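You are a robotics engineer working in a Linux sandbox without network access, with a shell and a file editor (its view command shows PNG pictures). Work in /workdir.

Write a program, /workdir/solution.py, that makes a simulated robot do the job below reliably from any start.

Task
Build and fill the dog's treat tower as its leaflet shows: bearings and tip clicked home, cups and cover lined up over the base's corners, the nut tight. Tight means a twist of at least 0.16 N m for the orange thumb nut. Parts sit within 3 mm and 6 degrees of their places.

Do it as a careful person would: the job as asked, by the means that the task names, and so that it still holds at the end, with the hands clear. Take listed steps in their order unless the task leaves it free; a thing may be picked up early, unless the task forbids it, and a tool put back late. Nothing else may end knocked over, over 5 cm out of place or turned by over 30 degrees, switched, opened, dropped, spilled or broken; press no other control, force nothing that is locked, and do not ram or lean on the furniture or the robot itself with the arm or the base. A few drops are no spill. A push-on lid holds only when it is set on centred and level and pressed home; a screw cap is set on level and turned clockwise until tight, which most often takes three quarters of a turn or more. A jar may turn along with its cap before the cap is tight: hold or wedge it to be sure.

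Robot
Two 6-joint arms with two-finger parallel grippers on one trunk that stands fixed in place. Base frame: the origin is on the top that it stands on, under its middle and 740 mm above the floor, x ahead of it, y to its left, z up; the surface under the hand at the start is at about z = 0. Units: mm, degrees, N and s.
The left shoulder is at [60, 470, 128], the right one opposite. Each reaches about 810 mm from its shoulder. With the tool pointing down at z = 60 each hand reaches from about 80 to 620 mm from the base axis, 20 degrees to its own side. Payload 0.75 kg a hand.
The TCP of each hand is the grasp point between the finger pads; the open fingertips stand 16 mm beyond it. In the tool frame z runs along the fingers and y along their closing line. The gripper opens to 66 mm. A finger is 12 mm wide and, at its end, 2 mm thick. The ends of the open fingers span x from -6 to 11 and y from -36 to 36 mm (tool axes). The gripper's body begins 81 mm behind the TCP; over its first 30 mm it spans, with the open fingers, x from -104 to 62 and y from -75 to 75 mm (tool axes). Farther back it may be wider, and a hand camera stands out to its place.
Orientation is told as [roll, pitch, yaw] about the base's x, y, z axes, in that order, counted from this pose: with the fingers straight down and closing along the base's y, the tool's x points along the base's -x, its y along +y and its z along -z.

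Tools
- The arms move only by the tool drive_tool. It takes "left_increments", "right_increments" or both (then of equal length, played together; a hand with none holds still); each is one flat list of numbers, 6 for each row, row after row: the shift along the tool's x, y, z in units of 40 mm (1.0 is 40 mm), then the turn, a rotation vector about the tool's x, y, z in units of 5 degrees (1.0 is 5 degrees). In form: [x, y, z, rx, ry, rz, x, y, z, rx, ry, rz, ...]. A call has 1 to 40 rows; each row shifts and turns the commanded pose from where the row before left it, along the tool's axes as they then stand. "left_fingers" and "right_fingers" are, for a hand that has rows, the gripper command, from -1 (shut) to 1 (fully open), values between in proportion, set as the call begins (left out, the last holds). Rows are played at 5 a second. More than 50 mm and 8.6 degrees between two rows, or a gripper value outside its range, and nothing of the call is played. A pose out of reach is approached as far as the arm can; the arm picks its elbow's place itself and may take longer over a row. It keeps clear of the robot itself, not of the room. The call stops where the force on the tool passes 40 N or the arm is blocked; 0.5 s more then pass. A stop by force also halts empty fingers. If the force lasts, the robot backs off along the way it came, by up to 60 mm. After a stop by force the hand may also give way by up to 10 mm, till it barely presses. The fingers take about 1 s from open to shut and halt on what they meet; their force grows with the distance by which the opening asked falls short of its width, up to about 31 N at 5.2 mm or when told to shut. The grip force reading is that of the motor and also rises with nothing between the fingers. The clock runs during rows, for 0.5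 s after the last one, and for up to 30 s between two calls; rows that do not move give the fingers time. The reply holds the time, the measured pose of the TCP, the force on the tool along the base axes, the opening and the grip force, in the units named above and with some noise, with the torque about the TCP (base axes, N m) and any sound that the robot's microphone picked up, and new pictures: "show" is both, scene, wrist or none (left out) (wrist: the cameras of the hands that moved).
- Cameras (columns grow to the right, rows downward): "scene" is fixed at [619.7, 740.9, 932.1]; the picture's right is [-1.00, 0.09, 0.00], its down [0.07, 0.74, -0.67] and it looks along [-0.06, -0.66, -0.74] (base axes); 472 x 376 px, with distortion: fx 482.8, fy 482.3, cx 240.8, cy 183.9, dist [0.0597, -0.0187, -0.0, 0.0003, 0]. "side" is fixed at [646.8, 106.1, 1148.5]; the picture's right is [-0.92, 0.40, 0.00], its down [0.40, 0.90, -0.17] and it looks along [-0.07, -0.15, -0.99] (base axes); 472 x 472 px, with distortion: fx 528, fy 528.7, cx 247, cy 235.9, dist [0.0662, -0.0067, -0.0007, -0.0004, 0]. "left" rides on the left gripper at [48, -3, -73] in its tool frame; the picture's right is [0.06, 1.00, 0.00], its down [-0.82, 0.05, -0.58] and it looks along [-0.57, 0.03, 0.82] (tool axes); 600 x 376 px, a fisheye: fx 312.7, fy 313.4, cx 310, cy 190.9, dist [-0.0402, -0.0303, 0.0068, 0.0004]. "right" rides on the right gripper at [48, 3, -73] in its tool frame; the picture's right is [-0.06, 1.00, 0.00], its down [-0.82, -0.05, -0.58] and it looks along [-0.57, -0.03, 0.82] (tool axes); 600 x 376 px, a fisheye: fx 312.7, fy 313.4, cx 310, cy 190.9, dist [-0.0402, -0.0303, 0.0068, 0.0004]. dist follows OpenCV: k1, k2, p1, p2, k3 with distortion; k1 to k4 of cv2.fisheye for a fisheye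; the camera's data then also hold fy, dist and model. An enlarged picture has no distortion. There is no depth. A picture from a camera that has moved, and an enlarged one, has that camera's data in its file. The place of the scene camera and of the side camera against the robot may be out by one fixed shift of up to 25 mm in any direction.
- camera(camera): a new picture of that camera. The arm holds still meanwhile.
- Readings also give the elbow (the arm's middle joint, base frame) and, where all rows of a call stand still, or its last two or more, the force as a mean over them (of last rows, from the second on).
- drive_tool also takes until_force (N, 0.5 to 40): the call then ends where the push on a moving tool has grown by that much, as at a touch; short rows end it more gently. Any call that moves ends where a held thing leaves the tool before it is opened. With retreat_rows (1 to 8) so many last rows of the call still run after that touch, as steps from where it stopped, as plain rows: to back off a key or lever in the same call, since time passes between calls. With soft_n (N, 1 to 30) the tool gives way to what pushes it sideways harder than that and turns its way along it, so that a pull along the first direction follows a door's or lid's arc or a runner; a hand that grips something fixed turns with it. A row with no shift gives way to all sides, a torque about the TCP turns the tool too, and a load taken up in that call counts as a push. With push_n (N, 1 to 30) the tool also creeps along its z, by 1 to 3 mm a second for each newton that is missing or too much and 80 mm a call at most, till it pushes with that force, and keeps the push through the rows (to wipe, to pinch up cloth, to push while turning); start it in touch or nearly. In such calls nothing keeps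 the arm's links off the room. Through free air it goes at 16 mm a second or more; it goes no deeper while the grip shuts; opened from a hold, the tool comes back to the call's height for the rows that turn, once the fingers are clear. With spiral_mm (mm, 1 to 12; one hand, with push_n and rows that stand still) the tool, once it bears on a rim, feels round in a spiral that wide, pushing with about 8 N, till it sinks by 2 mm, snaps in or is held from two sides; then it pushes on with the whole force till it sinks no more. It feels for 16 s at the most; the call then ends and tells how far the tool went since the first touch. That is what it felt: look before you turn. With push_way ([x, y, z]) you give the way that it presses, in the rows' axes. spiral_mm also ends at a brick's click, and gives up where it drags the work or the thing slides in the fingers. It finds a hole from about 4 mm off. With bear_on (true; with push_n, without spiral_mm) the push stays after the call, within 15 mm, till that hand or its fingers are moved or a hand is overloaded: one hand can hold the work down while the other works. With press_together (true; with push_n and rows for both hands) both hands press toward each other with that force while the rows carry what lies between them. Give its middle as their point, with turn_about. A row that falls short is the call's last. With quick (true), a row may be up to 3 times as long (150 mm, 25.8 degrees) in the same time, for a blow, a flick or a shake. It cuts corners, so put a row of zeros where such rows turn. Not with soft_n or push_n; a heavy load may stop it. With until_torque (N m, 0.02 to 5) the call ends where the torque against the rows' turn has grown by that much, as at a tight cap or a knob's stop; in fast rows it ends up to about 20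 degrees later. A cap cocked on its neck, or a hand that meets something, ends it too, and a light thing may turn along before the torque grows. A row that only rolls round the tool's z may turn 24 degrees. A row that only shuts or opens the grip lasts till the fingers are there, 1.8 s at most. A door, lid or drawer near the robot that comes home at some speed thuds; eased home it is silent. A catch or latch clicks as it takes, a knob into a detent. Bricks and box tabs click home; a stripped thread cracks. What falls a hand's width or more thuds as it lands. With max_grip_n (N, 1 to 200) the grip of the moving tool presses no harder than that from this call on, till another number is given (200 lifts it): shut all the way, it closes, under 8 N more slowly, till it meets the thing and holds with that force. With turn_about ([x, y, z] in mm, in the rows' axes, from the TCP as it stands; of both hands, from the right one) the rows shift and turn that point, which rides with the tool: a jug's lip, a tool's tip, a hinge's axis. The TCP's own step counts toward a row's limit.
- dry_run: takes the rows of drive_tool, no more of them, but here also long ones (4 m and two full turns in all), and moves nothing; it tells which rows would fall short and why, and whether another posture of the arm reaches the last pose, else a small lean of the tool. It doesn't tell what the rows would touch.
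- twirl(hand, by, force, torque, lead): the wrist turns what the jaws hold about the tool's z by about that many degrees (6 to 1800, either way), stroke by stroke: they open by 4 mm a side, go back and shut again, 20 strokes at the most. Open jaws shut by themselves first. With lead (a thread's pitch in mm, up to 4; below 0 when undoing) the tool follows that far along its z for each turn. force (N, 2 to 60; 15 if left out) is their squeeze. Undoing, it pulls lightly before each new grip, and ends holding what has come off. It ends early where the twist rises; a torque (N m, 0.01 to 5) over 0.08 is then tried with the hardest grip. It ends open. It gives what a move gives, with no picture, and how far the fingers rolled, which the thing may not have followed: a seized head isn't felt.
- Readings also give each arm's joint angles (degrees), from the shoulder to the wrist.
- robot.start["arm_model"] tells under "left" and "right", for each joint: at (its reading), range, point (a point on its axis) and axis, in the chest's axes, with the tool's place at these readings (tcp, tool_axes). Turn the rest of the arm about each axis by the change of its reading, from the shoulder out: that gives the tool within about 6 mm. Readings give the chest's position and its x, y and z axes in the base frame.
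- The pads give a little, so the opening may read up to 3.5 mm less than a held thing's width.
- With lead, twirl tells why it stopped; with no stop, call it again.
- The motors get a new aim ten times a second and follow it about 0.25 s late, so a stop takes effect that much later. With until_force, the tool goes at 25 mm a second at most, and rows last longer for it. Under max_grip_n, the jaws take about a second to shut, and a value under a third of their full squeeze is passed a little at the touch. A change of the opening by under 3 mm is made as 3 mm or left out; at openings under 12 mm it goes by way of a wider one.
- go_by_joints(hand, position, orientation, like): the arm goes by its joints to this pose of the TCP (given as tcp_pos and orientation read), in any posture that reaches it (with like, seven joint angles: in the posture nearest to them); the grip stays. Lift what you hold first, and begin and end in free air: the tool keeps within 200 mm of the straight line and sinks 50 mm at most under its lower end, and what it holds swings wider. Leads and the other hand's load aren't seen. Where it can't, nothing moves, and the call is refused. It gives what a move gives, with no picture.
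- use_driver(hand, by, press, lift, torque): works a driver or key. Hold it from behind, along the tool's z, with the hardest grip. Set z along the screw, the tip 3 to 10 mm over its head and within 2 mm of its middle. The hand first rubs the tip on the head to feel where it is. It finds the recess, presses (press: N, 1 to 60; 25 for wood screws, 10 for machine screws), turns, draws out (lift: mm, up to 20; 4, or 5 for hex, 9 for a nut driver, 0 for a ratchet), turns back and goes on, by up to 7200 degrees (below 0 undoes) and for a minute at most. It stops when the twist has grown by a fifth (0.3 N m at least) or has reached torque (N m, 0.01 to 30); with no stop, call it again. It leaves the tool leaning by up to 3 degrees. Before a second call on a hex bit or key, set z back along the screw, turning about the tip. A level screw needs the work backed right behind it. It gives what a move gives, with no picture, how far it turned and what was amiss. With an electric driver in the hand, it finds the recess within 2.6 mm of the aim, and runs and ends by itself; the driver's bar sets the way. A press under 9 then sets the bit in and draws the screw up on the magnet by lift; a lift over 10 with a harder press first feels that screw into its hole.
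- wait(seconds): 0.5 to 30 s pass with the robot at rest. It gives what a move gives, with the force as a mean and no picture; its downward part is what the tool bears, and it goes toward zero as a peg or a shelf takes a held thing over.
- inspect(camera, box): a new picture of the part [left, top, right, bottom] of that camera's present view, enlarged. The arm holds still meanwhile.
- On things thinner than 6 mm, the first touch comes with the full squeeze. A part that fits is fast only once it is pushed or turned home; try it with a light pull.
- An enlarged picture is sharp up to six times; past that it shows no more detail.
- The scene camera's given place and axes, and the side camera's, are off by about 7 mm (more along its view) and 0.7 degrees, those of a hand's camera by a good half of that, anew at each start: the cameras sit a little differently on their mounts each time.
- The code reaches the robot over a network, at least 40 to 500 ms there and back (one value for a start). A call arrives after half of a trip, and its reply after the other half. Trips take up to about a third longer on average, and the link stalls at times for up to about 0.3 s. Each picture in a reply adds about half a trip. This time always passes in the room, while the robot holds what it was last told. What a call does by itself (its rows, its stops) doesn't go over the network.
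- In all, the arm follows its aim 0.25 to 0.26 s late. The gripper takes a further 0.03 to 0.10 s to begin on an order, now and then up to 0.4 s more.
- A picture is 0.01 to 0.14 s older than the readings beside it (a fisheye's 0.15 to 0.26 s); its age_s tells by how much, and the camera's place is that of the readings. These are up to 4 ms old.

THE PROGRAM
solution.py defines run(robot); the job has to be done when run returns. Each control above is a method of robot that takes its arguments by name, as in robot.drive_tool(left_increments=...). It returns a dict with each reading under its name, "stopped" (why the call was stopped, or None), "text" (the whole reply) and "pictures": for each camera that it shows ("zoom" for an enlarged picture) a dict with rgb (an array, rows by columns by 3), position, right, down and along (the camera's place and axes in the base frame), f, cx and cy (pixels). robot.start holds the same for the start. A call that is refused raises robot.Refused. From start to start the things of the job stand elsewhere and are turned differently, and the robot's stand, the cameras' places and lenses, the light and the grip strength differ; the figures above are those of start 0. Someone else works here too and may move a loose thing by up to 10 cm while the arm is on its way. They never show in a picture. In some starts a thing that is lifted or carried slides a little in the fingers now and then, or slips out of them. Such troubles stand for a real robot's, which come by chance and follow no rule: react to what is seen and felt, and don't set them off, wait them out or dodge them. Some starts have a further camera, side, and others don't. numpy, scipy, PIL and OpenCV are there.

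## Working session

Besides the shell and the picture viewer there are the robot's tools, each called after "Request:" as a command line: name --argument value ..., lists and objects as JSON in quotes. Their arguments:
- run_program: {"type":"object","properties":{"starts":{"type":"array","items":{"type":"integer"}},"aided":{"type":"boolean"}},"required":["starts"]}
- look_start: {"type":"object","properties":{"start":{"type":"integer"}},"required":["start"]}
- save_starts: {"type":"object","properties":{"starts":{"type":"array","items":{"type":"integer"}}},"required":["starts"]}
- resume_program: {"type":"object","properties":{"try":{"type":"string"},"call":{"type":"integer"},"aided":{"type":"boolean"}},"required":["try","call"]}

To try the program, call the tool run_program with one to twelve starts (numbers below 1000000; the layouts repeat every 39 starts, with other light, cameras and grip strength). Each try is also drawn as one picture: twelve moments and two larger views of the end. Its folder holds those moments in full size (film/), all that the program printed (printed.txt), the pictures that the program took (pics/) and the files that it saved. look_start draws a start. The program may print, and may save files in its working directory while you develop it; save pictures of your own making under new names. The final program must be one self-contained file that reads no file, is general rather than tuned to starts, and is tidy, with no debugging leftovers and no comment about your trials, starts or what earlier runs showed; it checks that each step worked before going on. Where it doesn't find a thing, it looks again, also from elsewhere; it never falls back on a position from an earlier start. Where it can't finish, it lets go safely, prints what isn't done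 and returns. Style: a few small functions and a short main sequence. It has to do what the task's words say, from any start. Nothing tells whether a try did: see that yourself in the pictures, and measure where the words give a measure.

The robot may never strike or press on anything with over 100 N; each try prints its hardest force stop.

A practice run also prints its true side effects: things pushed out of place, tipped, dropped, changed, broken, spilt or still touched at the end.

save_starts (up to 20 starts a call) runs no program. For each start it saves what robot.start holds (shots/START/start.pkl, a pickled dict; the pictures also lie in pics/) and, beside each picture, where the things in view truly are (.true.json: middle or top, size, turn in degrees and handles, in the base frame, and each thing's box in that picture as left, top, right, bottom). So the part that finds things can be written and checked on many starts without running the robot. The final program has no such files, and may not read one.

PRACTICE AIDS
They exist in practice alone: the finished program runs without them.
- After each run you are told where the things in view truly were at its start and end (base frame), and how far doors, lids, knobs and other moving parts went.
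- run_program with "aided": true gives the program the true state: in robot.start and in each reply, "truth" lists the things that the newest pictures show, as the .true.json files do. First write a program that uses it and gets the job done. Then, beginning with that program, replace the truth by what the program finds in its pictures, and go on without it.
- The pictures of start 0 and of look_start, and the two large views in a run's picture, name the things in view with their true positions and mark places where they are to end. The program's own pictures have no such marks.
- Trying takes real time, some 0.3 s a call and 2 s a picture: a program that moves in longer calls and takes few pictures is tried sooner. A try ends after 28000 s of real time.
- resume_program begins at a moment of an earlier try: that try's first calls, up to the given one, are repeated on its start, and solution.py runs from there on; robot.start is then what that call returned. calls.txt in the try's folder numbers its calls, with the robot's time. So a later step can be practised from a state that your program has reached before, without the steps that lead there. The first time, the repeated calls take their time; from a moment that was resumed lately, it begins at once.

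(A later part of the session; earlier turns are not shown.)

```bash
cd /workdir && ls && wc -l src/*.py && cat src/f_work.py src/z_main.py
```

```text
bak
dev
pics
runs
shots
solution.py
src
start0
   71 src/a_geo.py
  245 src/b_see.py
  108 src/c_parts.py
  228 src/d_arm.py
  135 src/e_bench.py
  449 src/f_work.py
   14 src/z_main.py
 1250 total


# ---------------------------------------------------------------- looking at the tower

def watch(bench, arm):
    """Puts a free hand where its camera sees the tower from the side, between the open fingers."""
    goal = arm.facing(apply(bench.base.T, (0, 0, 65)), -25 * arm.side, 25, 300, 0.1)
    if norm(gap(arm.T, goal)[:3]) > 20:
        arm.travel(goal)
        arm.fingers(OPEN)


def on_rod(bench, arm, part, height):
    """The part's frame on the rod: lined up with the base, or if round, turned as suits the arm."""
    T = lifted(bench.base.T, height)
    return T if part.kind in LOBED else frame(T[:3, 3], turn("z", arm.heading_to(T[:3, 3])))


def height_of(bench, T):
    return T[2, 3] - bench.base.T[2, 3]


def twist_of(bench, part):
    return wrapped(yaw_of(part.T) - yaw_of(bench.base.T), 120)


def tower_views(bench):
    whole = np.vstack([outline_of(bench.tower, 10), apply(bench.base.T, (0, 0, ROD + 10))])
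    for arm in bench.arms:
        arm.play([])
    return [bench.hand_view(arm, whole) for arm in bench.arms]


def measure(bench, views, part, doubt):
    """Fits a part at the tower, the tiers' turns and both hands' cameras to the pictures. Returns the part's score."""
    sights = [(bench.picture(arm.name, arm.lens, outline_of([part], 10)), part.shape, part) for arm in bench.arms]
    for view in views:
        view.pose.doubt = (2, 2, 2, 0.3, 0.3, 0.3)
        sights += [(view, each.shape, each) for each in bench.tower if each is not part and each.kind in LOBED]
    for each in bench.tower[1:]:
        each.doubt = (0, 0, 0, 0, 0, 3 * (each.kind in LOBED))
    DEV('was', T=part.T)
    part.doubt = doubt + (5 * (part.kind in LOBED),)
    scores = fit(sights, (5, 4, 3, 2, 1.5, 1, 0.7, 0.7))
    DEV('align', sights=sights, scores=scores, part=part, bench=bench)
    part.doubt = FIXED
    return max(scores[:2])


def align(bench, arm, part):
    """Measures how the hand and the part in it stand to the tower. Tells whether it could."""
    views, part.T = tower_views(bench), arm.T @ arm.hold
    if measure(bench, views, part, (3, 3, 3, 3, 3)) < 0.3:
        slides = [frame((x, 0, z), turn("y", angle)) for x in (-5, 0, 5) for z in (-5, 0, 5) for angle in range(-24, 25, 4)]
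        part.T = likeliest(views, part.shape, [arm.T @ frame(PINCH) @ slide @ frame(-PINCH) @ arm.hold for slide in slides])
        if measure(bench, views, part, (3, 3, 3, 3, 3)) < 0.22:
            return False
    arm.errors[:2] += (apply(arm.lens.T @ inv(arm.mount), PINCH) - apply(arm.T, PINCH))[:2]
    arm.hold = inv(arm.T) @ part.T
    return True


def find_on_rod(bench, part):
    """Looks for the part on the rod, from its home up, and measures all tiers' turns. Tells whether it is there."""
    views = tower_views(bench)
    for each in [each for each in bench.tower[1:] if each.kind in LOBED and each is not part] + [part]:
        heights = np.arange(each.home, ROD + 2, 3) if each is part else [each.home]
        yaws = range(-60, 60, 4) if each.kind in LOBED else [0]
        frames = [bench.base.T @ frame((0, 0, height), turn("z", yaw)) for height in heights for yaw in yaws]
        each.T = likeliest(views, each.shape, frames)
    return measure(bench, views, part, (0.5, 0.5, 2, 1, 1)) > 0.25


def find_in_cup(bench, part, cup):
    """Tells whether the treat lies in this cup of the top tier."""
    part.T = lifted(cup, FLOOR)
    views = [bench.hand_view(arm, outline_of([part], 20)) for arm in bench.arms]
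    spots = [view.project(apply(part.T, ring(6, 13)))[None] for view in views]
    scores = [(sample(view.likeness(part.kind), top) * view.holds(top)).mean() for view, top in zip(views, spots)]
    DEV('cup', views=views, part=part, scores=np.array(scores))
    return max(scores) > 0.25


# ---------------------------------------------------------------- handling the parts

PINCH = np.array([10.0, 0.0, TIP])      # between the corners of the fingers that are lowest when they lean
LOW = 38.0                              # a height of a carried part's foot that clears the loose ones
STROKE = (22, -48)                      # the left hand's swing about the nut; farther round it nears the leaflet
TIGHT = 0.25                            # the twist to bring on the nut, in N m, with a margin for the reading's noise
# for each kind: where the fingers' corners take it, its width there, the grip's force and the tool's lean
GRIPS = {"bearing": ((0, 0, 1), 22, 200, 40), "nut": ((0, 0, 3), 29, 200, 43), "tip": ((0, 0, 3), 17.9, 200, 40),
         "cover": ((-KNOB, 0, 6), 13.6, 200, 22), **dict.fromkeys(TIERS, ((-CUP, 0, 3), 41.9, 200, 30)),
         **dict.fromkeys(TREATS, ((0, 0, 9), 22.2, 4, 43))}


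def pinching(place, heading, lean):
    axes = hand_axes(heading, lean)
    return frame(place - axes @ PINCH, axes)


def grasp_of(arm, part):
    """The tool's frame for taking a part. A round one is taken from one side, to keep the wrist bent."""
    spot, _, _, lean = GRIPS[part.kind]
    if part.kind in LOBED:
        yaw = wrapped(yaw_of(part.T), 120)
        part.T, heading = part.T @ frame(axes=turn("z", yaw - yaw_of(part.T))), 38 - yaw / 2
    else:
        swing = np.interp(norm((part.middle - arm.points[0])[:2]), (480, 620), (35, 0))
        part.T, heading = frame(part.T[:3, 3], turn("z", arm.heading_to(part.middle) - swing * arm.side)), 0
    return part.T @ pinching(spot, heading, lean)


def sight(bench, arm, part):
    """Takes a close look at a loose part and puts it where the hand sees it. Tells whether it is there."""
    view = bench.hand_view(arm, outline_of([part], 15))
    seen = Part(part.kind, best_match(view, part.kind, part.T, 12, 10)[1])
    seen.doubt = (4, 4, 1, 0, 0, 5 * (part.kind in LOBED))
    score = fit([(view, seen.shape, seen)], (5, 3, 2, 1.5, 1, 0.7))[0]
    DEV('sight', view=view, part=seen, was=part.T, score=score)
    if score > 0.25:
        part.T = seen.T
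    return score > 0.25


def grip(arm, part):
    """Comes down on a part from just above it and takes hold. Tells whether that worked."""
    spot, width, force, _ = GRIPS[part.kind]
    goal, opening = grasp_of(arm, part), arm.width
    arm.move(lifted(goal, 15), goal, pace=6)
    DEV('down', arm=arm, goal=goal)
    arm.span = arm.fingers(0, force, 7)
    if not 0.7 * width < arm.span < width + 2:
        DEV('missed', arm=arm, goal=goal)
        arm.fingers(opening)
        arm.move(lifted(goal, 40), pace=10)
        return False
    arm.hold = inv(arm.T) @ part.T
    arm.hold[1, 3] -= apply(arm.hold, spot)[1]
    return True


def pick(bench, arm, part):
    """Lifts a loose part. Tells whether it is in the hand."""
    arm.fingers(GRIPS[part.kind][1] + 14, still=1)
    arm.travel(lifted(grasp_of(arm, part), 40))
    arm.reset()
    if not (sight(bench, arm, part) and grip(arm, part)):
        return False
    arm.source = part.T
    arm.move(lifted(arm.T, LOW - part.T[2, 3]), pace=8)
    return True


def holding(arm, T):
    """The tool's frame that has the held part at T."""
    return T @ inv(arm.hold)


def carry(bench, arm, part, T, over=0.0):
    """Takes the held part low over the board to the tower's side, then up and across to T."""
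    radius = 85 + part.shape.radius
    gate = apply(bench.base.T, radius * turn("z", 110 if arm.side > 0 else -80)[:, 0])
    top = max(over, T[2, 3])
    stops = [(*gate[:2], LOW), (*gate[:2], top), (*T[:2, 3], top), T[:3, 3]]
    arm.move(*(holding(arm, frame(stop, T[:3, :3])) for stop in stops), pace=25)
    arm.reset()


def let_go(arm, spread=8):
    arm.hold = None
    arm.fingers(arm.width + spread, still=4)


def put_back(arm):
    """Sets the held part down where it was picked up."""
    arm.travel(holding(arm, lifted(arm.source, 20)))
    arm.move(holding(arm, arm.source), pace=4)
    let_go(arm)


def thread(bench, arm, part):
    """Brings the held part over the rod's end and starts it down the rod. Tells whether it went on."""
    carry(bench, arm, part, on_rod(bench, arm, part, ROD + 10))
    align(bench, arm, part)
    for attempt in range(6):
        for height in (ROD + 10, ROD + 4, ROD - (5 if part.kind in LOBED else 7))[attempt == 0:]:
            arm.move(holding(arm, on_rod(bench, arm, part, height)), pace=3)
        DEV('peck', arm=arm, goal=holding(arm, on_rod(bench, arm, part, height)))
        if align(bench, arm, part) and height_of(bench, part.T) < ROD - 2.3:
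            return True
    put_back(arm)
    return False


def lower(bench, arm, part, height):
    """Slides the held part down the rod and lets it go. Where it binds, the hand eases back and measures again."""
    binds, goal = 0, None
    while goal != height and binds < 3:
        goal = max(height, height_of(bench, arm.T @ arm.hold) - 12)
        arm.move(holding(arm, on_rod(bench, arm, part, goal)), pace=4)
        if height_of(bench, arm.T @ arm.hold) > goal + 5:
            DEV('BIND', arm=arm, goal=holding(arm, on_rod(bench, arm, part, goal)))
            binds, goal = binds + 1, None
            arm.move(lifted(arm.T, 3), pace=2)
            align(bench, arm, part)


def set_down(bench, arm, part, height):
    """Lowers a part that is on the rod, if the hand still has it, and lets it go."""
    with suppress(Slipped, Trouble):
        if arm.hold is not None:
            lower(bench, arm, part, height + 7)
            if part.kind in LOBED:
                align(bench, arm, part)
            lower(bench, arm, part, height)
    let_go(arm)


def withdraw(bench, arm):
    arm.move(lifted(arm.T, 12), pace=6)
    watch(bench, arm)


def bear_down(arm, T):
    """Pushes down ever harder, along the upright through T, till something snaps in."""
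    for force in (10, 15, 20, 25, 30, 34):
        if arm.clicked or not arm.push(arm.solve(lifted(T, (arm.T - T)[2, 3]), arm.q), force, still=3):
            break
        DEV('push%d' % force, arm=arm, goal=T)
    arm.relax()


def press_home(bench, arm, part, width):
    """Presses a part on the rod with the fingers' corners, this far apart, till it has clicked home."""
    top = pinching(apply(bench.base.T, (0, 0, part.home + outline_of([Part(part.kind, np.eye(4))])[:, 2].max())),
                   arm.heading_to(bench.base.middle), 40)
    for _ in range(3):
        if not arm.clicked:
            arm.travel(lifted(top, 14))
            arm.fingers(width)
            arm.move(lifted(top, -1), pace=3)
            bear_down(arm, top)
        withdraw(bench, arm)
        if find_on_rod(bench, part) and height_of(bench, part.T) < part.home + (2 if arm.clicked else 0.5):
            print(f"the {part.kind} {'has clicked' if arm.clicked else 'lies'} home at {height_of(bench, part.T):.1f} mm")
            return
        arm.clicked = False
    raise Trouble(f"the {part.kind} doesn't click home")


def line_up(bench):
    """Sees to it that the tiers and the cover lie right down and over the base's corners."""
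    arm, layers = bench.right, [part for part in bench.tower[1:] if part.kind in LOBED]
    for _ in range(6):
        watch(bench, bench.left)
        watch(bench, arm)
        if not find_on_rod(bench, layers[-1]):
            raise Trouble(f"the {layers[-1].kind} part is not to be seen on the rod")
        wrong = [part for part in layers if abs(twist_of(bench, part)) > 2 or height_of(bench, part.T) > part.home + 2]
        DEV('yaws', yaws=np.array([twist_of(bench, part) for part in layers]), h=round(height_of(bench, layers[-1].T), 1))
        if not wrong:
            return
        part = wrong[0]
        arm.fingers(OPEN if part.kind in TIERS else 30)
        arm.travel(lifted(grasp_of(arm, part), 40))
        arm.reset()
        with suppress(Slipped):
            if grip(arm, part):
                lower(bench, arm, part, part.home)
        let_go(arm)
        withdraw(bench, arm)
    raise Trouble("the cups can't be lined up")


def swing_round(bench, arm, height, start, end):
    """Swings the hand about the rod with the fingers at the nut. Returns the twist on it, in N m."""
    place, heading = apply(bench.base.T, (0, 0, height + 3)), arm.heading_to(bench.base.middle)
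    swings = np.linspace(start, end, int(abs(end - start) / 8) + 2)[1:]
    arm.move(*(pinching(place, heading + swing, 43) for swing in swings), pace=36, still=3)
    return arm.reply[arm.name + "_torque"][2]


def tighten(bench, arm, nut):
    """Runs the nut down, stroke by stroke, with a grip that slips before the thread could strip. Returns its twist."""
    arm.fingers(44)
    arm.travel(pinching(apply(nut.T, (0, 0, 3)), arm.heading_to(nut.middle), 43))
    (first, last), idle, near_seat, tight, swing = STROKE, [], 0, 0, 0
    for stroke in range(60):
        if stroke % 4 == 0 and not find_on_rod(bench, nut):
            break
        height = max(nut.home, height_of(bench, nut.T) - 0.24 * (stroke % 4))
        near_seat += height < nut.home + 1
        swing_round(bench, arm, height, swing, first)
        arm.reset()
        arm.fingers(0, 22 if near_seat < 10 else 200, 6)
        swing, step = first, 10 if near_seat else first - last
        while swing > last:
            twist, swing = swing_round(bench, arm, height, swing, swing - step), swing - step
            DEV('twist', h=height, swing=swing, twist=twist, arm=arm)
            friction = np.median(idle or [0.1])
            tight += near_seat and twist > friction + TIGHT
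            if tight == 2:
                let_go(arm, 14)
                return twist - friction
        idle += [twist] * (not near_seat)
        arm.fingers(44)
    raise Trouble("the nut doesn't come tight")


def settle(arm, goal):
    """Comes down on the goal over again, till the fingers come to rest close to it."""
    target = goal
    for leeway in np.linspace(0.6, 1.5, 7):
        arm.move(lifted(target, 8), target, pace=3)
        miss = apply(arm.T, PINCH) - apply(goal, PINCH)
        DEV('settle', arm=arm, goal=goal)
        if norm(miss * (1, 1, 0.4)) < leeway:
            return
        target = nudged(target, np.r_[-0.3 * np.clip(miss, -2, 2), 0, 0, 0])


def drop_in(bench, arm, part, cup):
    """Lowers the held treat into a cup, as far as the fingers allow, and lets it go. Tells whether it lies there.

    Behind the rod the fingers straddle it, and low down the hand leans more to keep its palm off the rod's end."""
    spot, _, _, lean = GRIPS[part.kind]
    place, heading = apply(cup, (0, 0, RIM - 2.5)), arm.heading_to(cup[:3, 3])
    behind_rod = abs(wrapped(yaw_of(cup) - heading)) < 45
    if behind_rod:
        heading, lean = yaw_of(cup), 54 if place[2] < BOARD + ROD - 70 else lean
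    carry(bench, arm, part, frame(place + (16 - spot[2]) * UP, turn("z", heading)), behind_rod * (BOARD + ROD + 10))
    align(bench, arm, part)
    goal = pinching(place, heading, lean)
    goal[:2, 3] += (place - apply(goal @ arm.hold, part.shape.middle))[:2]
    settle(arm, goal)
    DEV('release', arm=arm, goal=goal)
    let_go(arm, 4)
    arm.move(arm.raised(arm.T), pace=20)
    return find_in_cup(bench, part, cup)


# ---------------------------------------------------------------- the leaflet's steps

def relocate(bench, arm, part):
    """Looks for a part round where it was last known, then all over the board."""
    bench.loose.remove(part)
    view = bench.look(arm, (*part.middle[:2], BOARD), 0, 8, 250)
    DEV('pic', view=view)
    found = bench.spot(arm, [view], [part.kind]) or bench.search(arm, [part.kind])
    if not found:
        raise Trouble(f"the {part.kind} part is not to be found")
    DEV('found', at=found[0].T[:3, 3], score=found[0].score)
    bench.loose += found


def deliver(bench, arm, kind, home, bring, arrived):
    """Fetches a part of this kind to the tower, over again if it is missed or slips. Returns the part."""
    for _ in range(6):
        parts = [part for part in bench.loose if part.kind == kind] or bench.search(arm, [kind])
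        if not parts:
            break
        part = min(parts, key=lambda part: norm(part.middle - bench.base.middle))
        bench.loose += [part] * (part not in bench.loose)
        part.home, arm.clicked = home, False
        watch(bench, arm.other)
        try:
            done = pick(bench, arm, part) and bring(part)
        except Slipped as slip:
            DEV('SLIP', kind=kind, at=slip.args[0][:3, 3] - bench.base.T[:3, 3])
            watch(bench, arm)
            done = arrived(part)
            part.T = part.T if done else slip.args[0]
        if done:
            bench.loose.remove(part)
            return part
        relocate(bench, arm, part)
    raise Trouble(f"the {kind} part can't be brought to the tower")


def mount(bench, arm, kind, home):
    part = deliver(bench, arm, kind, home, lambda part: thread(bench, arm, part), lambda part: find_on_rod(bench, part))
    bench.tower.append(part)
    return part


def add_layer(bench, kind, home):
    set_down(bench, bench.right, mount(bench, bench.right, kind, home), home - 1)
    withdraw(bench, bench.right)
    line_up(bench)


def add_bearing(bench, home):
    bearing = mount(bench, bench.left, "bearing", home)
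    set_down(bench, bench.left, bearing, home + 4)
    press_home(bench, bench.left, bearing, 14)


def fill_cup(bench, kind, tier, corner):
    def cup():
        return tier.T @ frame(axes=turn("z", corner)) @ frame((CUP, 0, 0))

    deliver(bench, bench.left, kind, None, lambda part: drop_in(bench, bench.left, part, cup()),
            lambda part: find_in_cup(bench, part, cup()))


def add_treats(bench, kind):
    tier = [part for part in bench.tower if part.kind in TIERS][-1]
    for corner in (-60, 60, 180):
        fill_cup(bench, kind, tier, corner)
    line_up(bench)


def add_nut(bench):
    nut = mount(bench, bench.left, "nut", NUT)
    set_down(bench, bench.left, nut, NUT + 9)
    print(f"the nut holds a twist of {tighten(bench, bench.left, nut):.2f} N m")
    withdraw(bench, bench.left)


def add_tip(bench):
    arm = bench.left
    tip = mount(bench, arm, "tip", CAP)
    with suppress(Slipped):
        if arm.hold is not None:
            bear_down(arm, holding(arm, on_rod(bench, arm, tip, CAP)))
    let_go(arm)
    press_home(bench, arm, tip, 0)
    line_up(bench)


def leaflet():
    """The steps in the leaflet's order, each with its name."""
    steps = [("finding the parts", Bench.survey)]
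    for level, (tier, treat) in enumerate(zip(TIERS, TREATS)):
        home = BASE_TOP + level * TIER_PITCH
        steps += [(f"{tier} tier", add_layer, tier, home), (f"{tier} tier's bearing", add_bearing, home + SEAT),
                  (f"{treat} treats", add_treats, treat)]
    return steps + [("cover", add_layer, "cover", COVER), ("nut", add_nut), ("tip", add_tip)]


def stand_clear(bench):
    """Puts down whatever is still held and takes both hands away."""
    for arm in bench.arms:
        with suppress(Trouble, Slipped, bench.robot.Refused):
            if arm.hold is not None:
                put_back(arm)
        with suppress(Trouble, bench.robot.Refused):
            let_go(arm)
            arm.park()


def run(robot):
    bench, steps = Bench(robot), leaflet()
    try:
        while steps:
            _, step, *details = steps[0]
            step(bench, *details)
            steps.pop(0)
        print("the tower is built and filled")
    except (Trouble, Slipped, robot.Refused, np.linalg.LinAlgError) as trouble:
        print(f"stopped: {trouble}. Not done:", ", ".join(name for name, *_ in steps))
    finally:
        stand_clear(bench)
```

```bash
cd /workdir && cat src/a_geo.py src/d_arm.py src/e_bench.py
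```

```text
"""Builds and fills the dog's treat tower.

The parts are found by fitting their shapes to the cameras' pictures, which also tells each arm's errors. The right hand
stacks the tiers and the cover; the left brings the bearings, the treats, the nut and the tip. The free hand watches.
"""
from contextlib import suppress

import cv2
import numpy as np
from scipy.optimize import least_squares
from scipy.spatial.transform import Rotation

UP = np.array([0.0, 0.0, 1.0])


class Trouble(Exception):
    """A step that can't be finished."""


class Slipped(Exception):
    """The fingers have lost what they held."""


# ---------------------------------------------------------------- frames

def frame(place=(0, 0, 0), axes=None):
    T = np.eye(4)
    T[:3, 3] = place
    if axes is not None:
        T[:3, :3] = axes
    return T


def turn(order, *degrees):
    return Rotation.from_euler(order, degrees if len(degrees) > 1 else degrees[0], degrees=True).as_matrix()


def squared(axes):
    """The nearest true rotation to three rounded axes."""
    u, _, v = np.linalg.svd(np.array(axes, float).T)
    return u @ v


def apply(T, points):
    return np.asarray(points, float) @ T[:3, :3].T + T[:3, 3]


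def nudged(T, step):
    """T shifted by step[:3] and turned about its own origin by the rotation vector step[3:]."""
    return frame(T[:3, 3] + step[:3], cv2.Rodrigues(np.array(step[3:], float))[0] @ T[:3, :3])


def lifted(T, height):
    return frame(T[:3, 3] + height * UP, T[:3, :3])


def gap(A, B):
    """The step that nudges A onto B."""
    return np.r_[B[:3, 3] - A[:3, 3], Rotation.from_matrix(B[:3, :3] @ A[:3, :3].T).as_rotvec()]


def yaw_of(T):
    return np.degrees(np.arctan2(T[1, 0] - T[0, 1], T[0, 0] + T[1, 1]))


def wrapped(angle, period=360):
    return (angle + period / 2) % period - period / 2


inv = np.linalg.inv
norm = np.linalg.norm


# ---------------------------------------------------------------- arms

FINGERS_DOWN = np.diag([-1.0, 1.0, -1.0])
SIX = [0, 1, 3, 4, 5, 6]
TIP = 16.0                  # from the TCP to the fingers' ends
WRIST = 200.0               # from the wrist to the TCP
STRETCH = 592.0             # from the shoulder to the wrist, at the most
OPEN = 66.0
CLEAR = 185.0               # a height of the TCP at which what it carries clears the rod
STIFFNESS = np.array([43, 265, 227, 40, 140, 40])    # of the joints, in N m to the radian
# how large an arm's errors may be: its stand's pose in the map (6), its joints' zeros (6), their sag (3)
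ERRORS = np.r_[25, 25, 4, np.radians([0.3, 0.3, 1.5] + [1.5] * 6 + [1.0] * 3)]


def hand_axes(heading, lean):
    """The tool pointing down, then leant so that the fingers point toward heading. The jaws close level."""
    return turn("ZY", heading, -lean) @ FINGERS_DOWN


class Arm:
    """One arm, moved in the frame of the map, with its joints' friction and errors allowed for."""

    def __init__(self, robot, name):
        self.robot, self.name = robot, name
        model = robot.start["arm_model"][name]
        chest = np.array(robot.start["chest position"])
        self.side = 1 if name == "left" else -1
        self.zero, self.range = np.radians(model["at"])[SIX], np.radians(model["range"])[SIX]
        self.points, self.axes = np.array(model["point"])[SIX] + chest, np.array(model["axis"])[SIX]
        self.rest = frame(np.array(model["tcp"]) + chest, squared(model["tool_axes"]))
        self.errors = np.zeros(15)
        self.sightings, self.clicked = [], False
        self.note(robot.start)
        self.lens = View(robot.start["pictures"][name], None)
        self.mount = self.told_mount = inv(self.chain(self.q)[0]) @ camera_frame(self.lens.picture)
        self.hold = self.span = None    # the held part's frame in the tool's frame, and the opening on it
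        self.source = self.other = None     # where the held part lay, and the other arm
        self.aim, self.way = self.q, np.zeros(6)
        self.reset()

    def chain(self, q):
        """The tool's frame at joint angles q, its Jacobian and the joints' places."""
        T, axes, points = np.eye(4), [], []
        for axis, point, angle in zip(self.axes, self.points, q - self.zero):
            axes.append(T[:3, :3] @ axis)
            points.append(T[:3, :3] @ point + T[:3, 3])
            R = cv2.Rodrigues(axis / norm(axis) * angle)[0]
            T = T @ frame(point - R @ point, R)
        T, axes, points = T @ self.rest, np.array(axes), np.array(points)
        return T, np.vstack([np.cross(axes, T[:3, 3] - points).T, axes.T]), points

    def modelled(self, q, errors):
        levers = self.chain(q)[1][2, [1, 2, 4]] / 500
        bent = q + errors[6:12]
        bent[[1, 2, 4]] += errors[12:] * levers
        return nudged(np.eye(4), errors[:6]) @ self.chain(bent)[0]

    def pose_at(self, q):
        return self.modelled(q, self.errors)

    def find_fingers(self):
        """Finds the camera's place on the hand from the open fingers in its pictures."""
        mount, shape = Pose(self.told_mount, (4, 4, 4, 0.2, 0.2, 0.2)), finger_shape(OPEN)
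        sights = [(View(view.picture, mount), shape, Pose(np.eye(4))) for _, view in self.sightings]
        fit(sights, (8, 6, 5, 4, 3, 2, 1, 0.7, 0.7))
        self.mount = mount.T

    def learn(self):
        """Fits the arm's errors to where its camera has been seen to be."""
        noise = np.r_[[0.7] * 3, np.radians([0.2] * 3)]

        def misses(x):
            gaps = [gap(self.modelled(q, x * ERRORS), view.T @ inv(self.mount)) for q, view in self.sightings]
            return np.r_[x, np.ravel(gaps / noise)]

        result = least_squares(misses, self.errors / ERRORS, loss="soft_l1", f_scale=2)
        self.errors = result.x * ERRORS

    def tie(self, q, pose):
        """Puts a camera's pose where the arm's errors have it, and lets it move with them."""
        pose.T = self.modelled(q, self.errors) @ self.mount
        pose.doubt, pose.sway = (0.5, 0.5, 0.5, 0.1, 0.1, 0.1), np.zeros((6, 30))
        for k, change in enumerate(np.diag(ERRORS) / 100):
            pose.sway[:, k + 15 * (self.side > 0)] = 100 * gap(pose.T, self.modelled(q, self.errors + change) @ self.mount)

    def solve(self, T, q):
        """Joint angles near q that bring the tool to T, or None."""
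        for _ in range(40):
            step = np.linalg.solve(self.chain(q)[1], gap(self.pose_at(q), T))
            q = q + step * min(1, 0.25 / max(np.abs(step).max(), 1e-9))
            if np.abs(step).max() < 2e-5:
                return q if ((q > self.range[:, 0]) & (q < self.range[:, 1])).all() else None
        return None

    def note(self, reply):
        """Takes in a reply's readings. The tool's pose is told more finely than the joints."""
        name = self.name
        told = frame(reply[name + "_tcp_pos"], turn("xyz", *reply[name + "_orientation"]) @ FINGERS_DOWN)
        q = np.radians(reply[name + "_joint angles"])[SIX]
        T, jacobian, _ = self.chain(q)
        weight = np.r_[np.full(3, 1 / 0.08), np.full(3, 1 / np.radians(0.04))]
        rows = np.vstack([jacobian * weight[:, None], np.eye(6) / np.radians(0.05)])
        self.q = q + np.linalg.lstsq(rows, np.r_[gap(T, told) * weight, np.zeros(6)], rcond=None)[0]
        self.width, self.force = reply[name + "_width"], np.array(reply[name + "_force"])
        self.reply = reply
        heard = "".join(line for line in reply["text"].splitlines() if line.startswith("heard"))
        self.clicked = (self.clicked or "snap" in heard) and "pop" not in heard

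    @property
    def T(self):
        return self.pose_at(self.q)

    def lead(self, q, way):
        """How far each joint's aim has to be ahead of it to carry it against friction (way: -1 to 1)."""
        points = self.chain(q)[2]
        reach = norm((points[4] - points[1])[:2])
        rising = np.array([0.11, -0.0006 * reach, -0.15, 0.21, 0.04, 0.05])
        falling = np.array([-0.11, -0.0041 * reach, -0.88, -0.12, -0.28, -0.05])
        return np.radians((rising + falling) / 2 + way * (rising - falling) / 2)

    def reset(self):
        """Sets the motors' aim, which rows only add to, so that the arm stays where it is."""
        aim = self.q + self.lead(self.q, 0)
        T = self.chain(aim)[0]
        orientation = Rotation.from_matrix(T[:3, :3] @ FINGERS_DOWN).as_euler("xyz", degrees=True)
        with suppress(self.robot.Refused):
            self.note(self.robot.go_by_joints(hand=self.name, position=T[:3, 3].tolist(), orientation=orientation.tolist(),
                                              like=self.reply[self.name + "_joint angles"]))
            self.aim, self.way = aim, np.zeros(6)

    def play(self, aims, still=1, **options):
        """Sends joint aims as rows of drive_tool."""
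        rows, T = [], self.chain(self.aim)[0]
        for aim in aims:
            step = gap(T, self.chain(aim)[0])
            parts = int(max(norm(step[:3]) / 48, np.degrees(norm(step[3:])) / 8.3)) + 1
            for _ in range(parts):
                rows.append(np.r_[step[:3] @ T[:3, :3] / 40, np.degrees(step[3:] @ T[:3, :3]) / 5] / parts)
                T = nudged(T, step / parts)
        rows += [np.zeros(6)] * still
        self.aim = aims[-1] if len(aims) else self.aim
        for first in range(0, len(rows), 40):
            increments = {self.name + "_increments": np.ravel(rows[first:first + 40]).tolist()}
            self.note(self.robot.drive_tool(**increments, **options))
            stopped = self.reply["stopped"]
            if stopped:
                self.other.note(self.reply)
                self.other.reset()
                self.reset()
            if self.hold is not None and (self.width < self.span - 4 or "left the tool" in (stopped or "")):
                lost, self.hold = self.T @ self.hold, None
                raise Slipped(lost)
            if stopped:
                return False
        return True

    def track(self, goals, pace):
        """Joint angles along straight lines through the goals, pace mm to a row."""
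        q, T, path = self.q, self.T, []
        for goal in goals:
            step = gap(T, goal)
            parts = int(max(norm(step[:3]), 250 * norm(step[3:])) / pace) + 1
            for _ in range(parts):
                T = nudged(T, step / parts)
                q = self.solve(T, q)
                if q is None:
                    raise Trouble(f"the {self.name} hand can't reach {np.round(T[:3, 3])}")
                path.append(q)
        return path

    def move(self, *goals, pace=25, **options):
        """Moves through the goals. Tells whether it got through without a stop."""
        aims, last, way = [], self.q, np.zeros(6)
        for q in self.track(goals, pace):
            way = np.clip(way * (way * (q - last) > 0) + (q - last) / np.radians(0.06), -1, 1)
            if np.abs(way - self.way)[:3].max() > 0.5:
                aims.append(last + self.lead(last, 0.85 * way))
            aims.append(q + self.lead(q, way))
            self.way, last = way, q
        return self.play(aims, **options)

    def push(self, q, force, **options):
        """Stays at the joint angles q and bears down with this force, through the joints' springs."""
        self.way = np.zeros(6)
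        aim = q + self.lead(q, self.way) - force * self.chain(q)[1][2] / 1000 / STIFFNESS
        return self.play(np.linspace(self.aim, aim, 2 + int(np.degrees(np.abs(aim - self.aim).max()) / 0.6))[1:], **options)

    def relax(self):
        self.push(self.q, 0)

    def heading_to(self, place):
        x, y = (place - self.points[0])[:2]
        return np.degrees(np.arctan2(y, x))

    def reaches(self, T):
        """Whether the tool gets to T with the elbow still a little bent."""
        wrist = apply(inv(nudged(np.eye(4), self.errors[:6])) @ T, (0, 0, -WRIST))
        return norm(wrist - self.points[1]) < STRETCH

    def facing(self, target, swing, lean, distance, above=0.3):
        """The tool's frame that has the target that far from the camera, a little above its picture's middle."""
        for lean in range(lean, 50):
            axes = hand_axes(self.heading_to(target) + swing, lean)
            T = frame(target - axes @ apply(self.mount, distance * np.array([0, -np.sin(above), np.cos(above)])), axes)
            if self.reaches(T):
                break
        return T

    def raised(self, T):
        """T brought up to a height that clears everything, and in as far as the arm needs."""
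        T, inward = lifted(T, max(0, CLEAR - T[2, 3])), turn("z", self.heading_to(T[:3, 3])) @ (-2, 0, 0)
        for _ in range(100):
            T = T if self.reaches(T) else frame(T[:3, 3] + inward, T[:3, :3])
        return T

    def travel(self, goal, **options):
        detour = [self.raised(self.T), self.raised(goal)] if norm(gap(self.T, goal)[:2]) > 10 else []
        return self.move(*detour, goal, pace=35, **options)

    def park(self):
        self.travel(frame((340, 400 * self.side, 240), hand_axes(-10 * self.side, 10)))

    def fingers(self, width, force=200, still=3):
        options = {self.name + "_fingers": float(np.clip(width / 33 - 1, -1, 1)), "max_grip_n": force}
        self.push(self.q, 0, still=still, **options)
        return self.width


# ---------------------------------------------------------------- the bench: both arms, the cameras and a map of the parts

SMALL = ["nut", "tip"] + 3 * ["bearing", "liver", "spinach", "oat"]
ROUND_BASE = ((0, 22, 270), (25, 30, 225), (-45, 38, 225), (0, 32, 220))    # swings, leans and distances to look from


def outline_of(parts, margin=0.0):
    """Points that enclose some parts."""
    points = np.vstack([apply(part.T, np.vstack(part.shape.solids)) for part in parts])
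    return np.vstack([points + margin * step for step in (*np.eye(3), *-np.eye(3))])


def large_parts(view):
    return share_out([part for kind in LOBED for part in candidates(view, kind)], LOBED)


def adjust(views, parts, reaches):
    """Fits the parts' places and the cameras' poses to all views at once."""
    for part in parts:
        part.doubt = (8, 8, 0, 0, 0, 8)
    fit([sight for view in views for sight in in_view(view, parts)], reaches)
    for part in parts:
        part.doubt = FIXED


class Bench:
    def __init__(self, robot):
        self.robot = robot
        self.arms = self.left, self.right = Arm(robot, "left"), Arm(robot, "right")
        self.left.other, self.right.other = self.right, self.left
        self.loose, self.tower = [], []

    @property
    def base(self):
        return self.tower[0]

    def picture(self, camera, view, points=None):
        """A new picture from the camera that the view stands for, enlarged to some points if these are given."""
        if points is None:
            return View(self.robot.camera(camera=camera)["pictures"][camera], view.pose)
        pixels = view.project(points)
        low, high = np.clip(pixels.min(0), 0, view.size - 24), np.clip(pixels.max(0), 24, view.size)
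        box = np.r_[np.minimum(low, high - 24), high].round().astype(int).tolist()
        return View(self.robot.inspect(camera=camera, box=box)["pictures"]["zoom"], view.pose)

    def hand_view(self, arm, points=None):
        arm.lens.pose = Pose(arm.T @ arm.mount)
        return self.picture(arm.name, arm.lens, points)

    def look(self, arm, target, swing, lean, distance):
        """Takes the hand's camera to a target and returns its view."""
        arm.travel(arm.facing(np.array(target), swing * arm.side, lean, distance), still=3)
        return self.hand_view(arm)

    def survey(self):
        """Maps the parts, and with them both arms' errors."""
        for arm in self.arms:
            arm.park()
        views = self.overview()
        self.tower = self.tower or [self.seek_base(self.left)]
        for arm in self.arms:
            if sum(self.visit(arm, self.base, *stop) for stop in ROUND_BASE) < 2:
                raise Trouble(f"the {arm.name} hand's camera doesn't find the base")
            arm.park()
        self.loose += self.search(self.right, set(LOBED) - {part.kind for part in self.tower + self.loose})
        self.loose = [part for part in self.loose if self.visit(self.right, part, 0, 12, 220)]
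        self.right.park()
        self.refine(views)
        self.loose += self.search(self.left, SMALL)

    def overview(self):
        """Maps the large parts that the scene camera shows, if it shows the base well. Returns its views of them."""
        picture = self.robot.camera(camera="scene")["pictures"]["scene"]
        whole = View(picture, Pose(camera_frame(picture)))
        parts = large_parts(whole)
        self.tower = [part for part in parts if part.kind == "base" and part.score > 0.5]
        if not self.tower:
            return []
        self.loose, whole.pose.doubt = [part for part in parts if part is not self.base], (15, 15, 15, 1, 1, 1)
        views = [self.picture("scene", whole, outline_of([part], 20)) for part in parts]
        adjust(views, parts, (8, 6, 4, 3, 2, 1.5, 1))
        return views

    def seek_base(self, arm):
        """Looks for the base with a hand's camera, from one place after another."""
        for y in (0, -80, 80, 160):
            for x in (490, 560):
                for part in large_parts(self.look(arm, (x, y, BOARD), 0, 8, 290)):
                    if part.kind == "base" and part.score > 0.25:
                        return part
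        raise Trouble("the base is not to be found")

    def visit(self, arm, part, swing, lean, distance):
        """Looks at a mapped part to learn the arm's errors. Tells whether the part was there."""
        view = self.look(arm, part.middle, swing, lean, distance)
        view.pose.T = nudged(view.pose.T, gap(match(view, part.shape, part.T, 20 if arm.sightings else 70)[1], part.T))
        view.pose.doubt = (15, 15, 15, 4, 4, 4)
        score = fit([(view, part.shape, part)], (10, 7, 5, 3, 2))[0]
        DEV('visit', kind=part.kind, arm=arm.name, score=round(score, 2))
        if score > 0.4:
            fit(in_view(view, self.tower + self.loose), (7, 5, 3, 2, 1.5, 1))
            arm.sightings.append((arm.q, view))
            arm.find_fingers()
            arm.learn()
        return score > 0.4

    def refine(self, views):
        """Fits the map and both arms' errors to these views and all that the hands have taken."""
        for reach in (7, 4):
            for arm in self.arms:
                for q, view in arm.sightings:
                    arm.tie(q, view.pose)
            taken = [view for arm in self.arms for _, view in arm.sightings]
            adjust(views + taken, self.tower + self.loose, (reach, 4, 3, 2, 1.5, 1, 1))
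            for arm in self.arms:
                arm.learn()

    def search(self, arm, wanted):
        """Looks over the arm's half of the board for parts, and again from elsewhere if some are not found."""
        views, found = [], []
        for swing, distance in ((0, 260), (-25, 300)):
            if len(found) < len(wanted):
                targets = [self.base.T[:3, 3] + (x, y * arm.side, 0) for y in (120, 280) for x in (-50, 95)]
                views += [self.look(arm, target, swing, 8, distance) for target in targets]
                arm.park()
                found = self.spot(arm, views, wanted)
        return found

    def spot(self, arm, views, wanted):
        """The wanted parts that these views show on the arm's half of the board, apart from the known ones."""
        area = self.base.middle[:2, None] + [(-140, 170), (-120 * arm.side, 430 * arm.side)]
        found = [part for view in views for kind in set(wanted) for part in candidates(view, kind, area, self.tower + self.loose)]
        return share_out(found, wanted)
```

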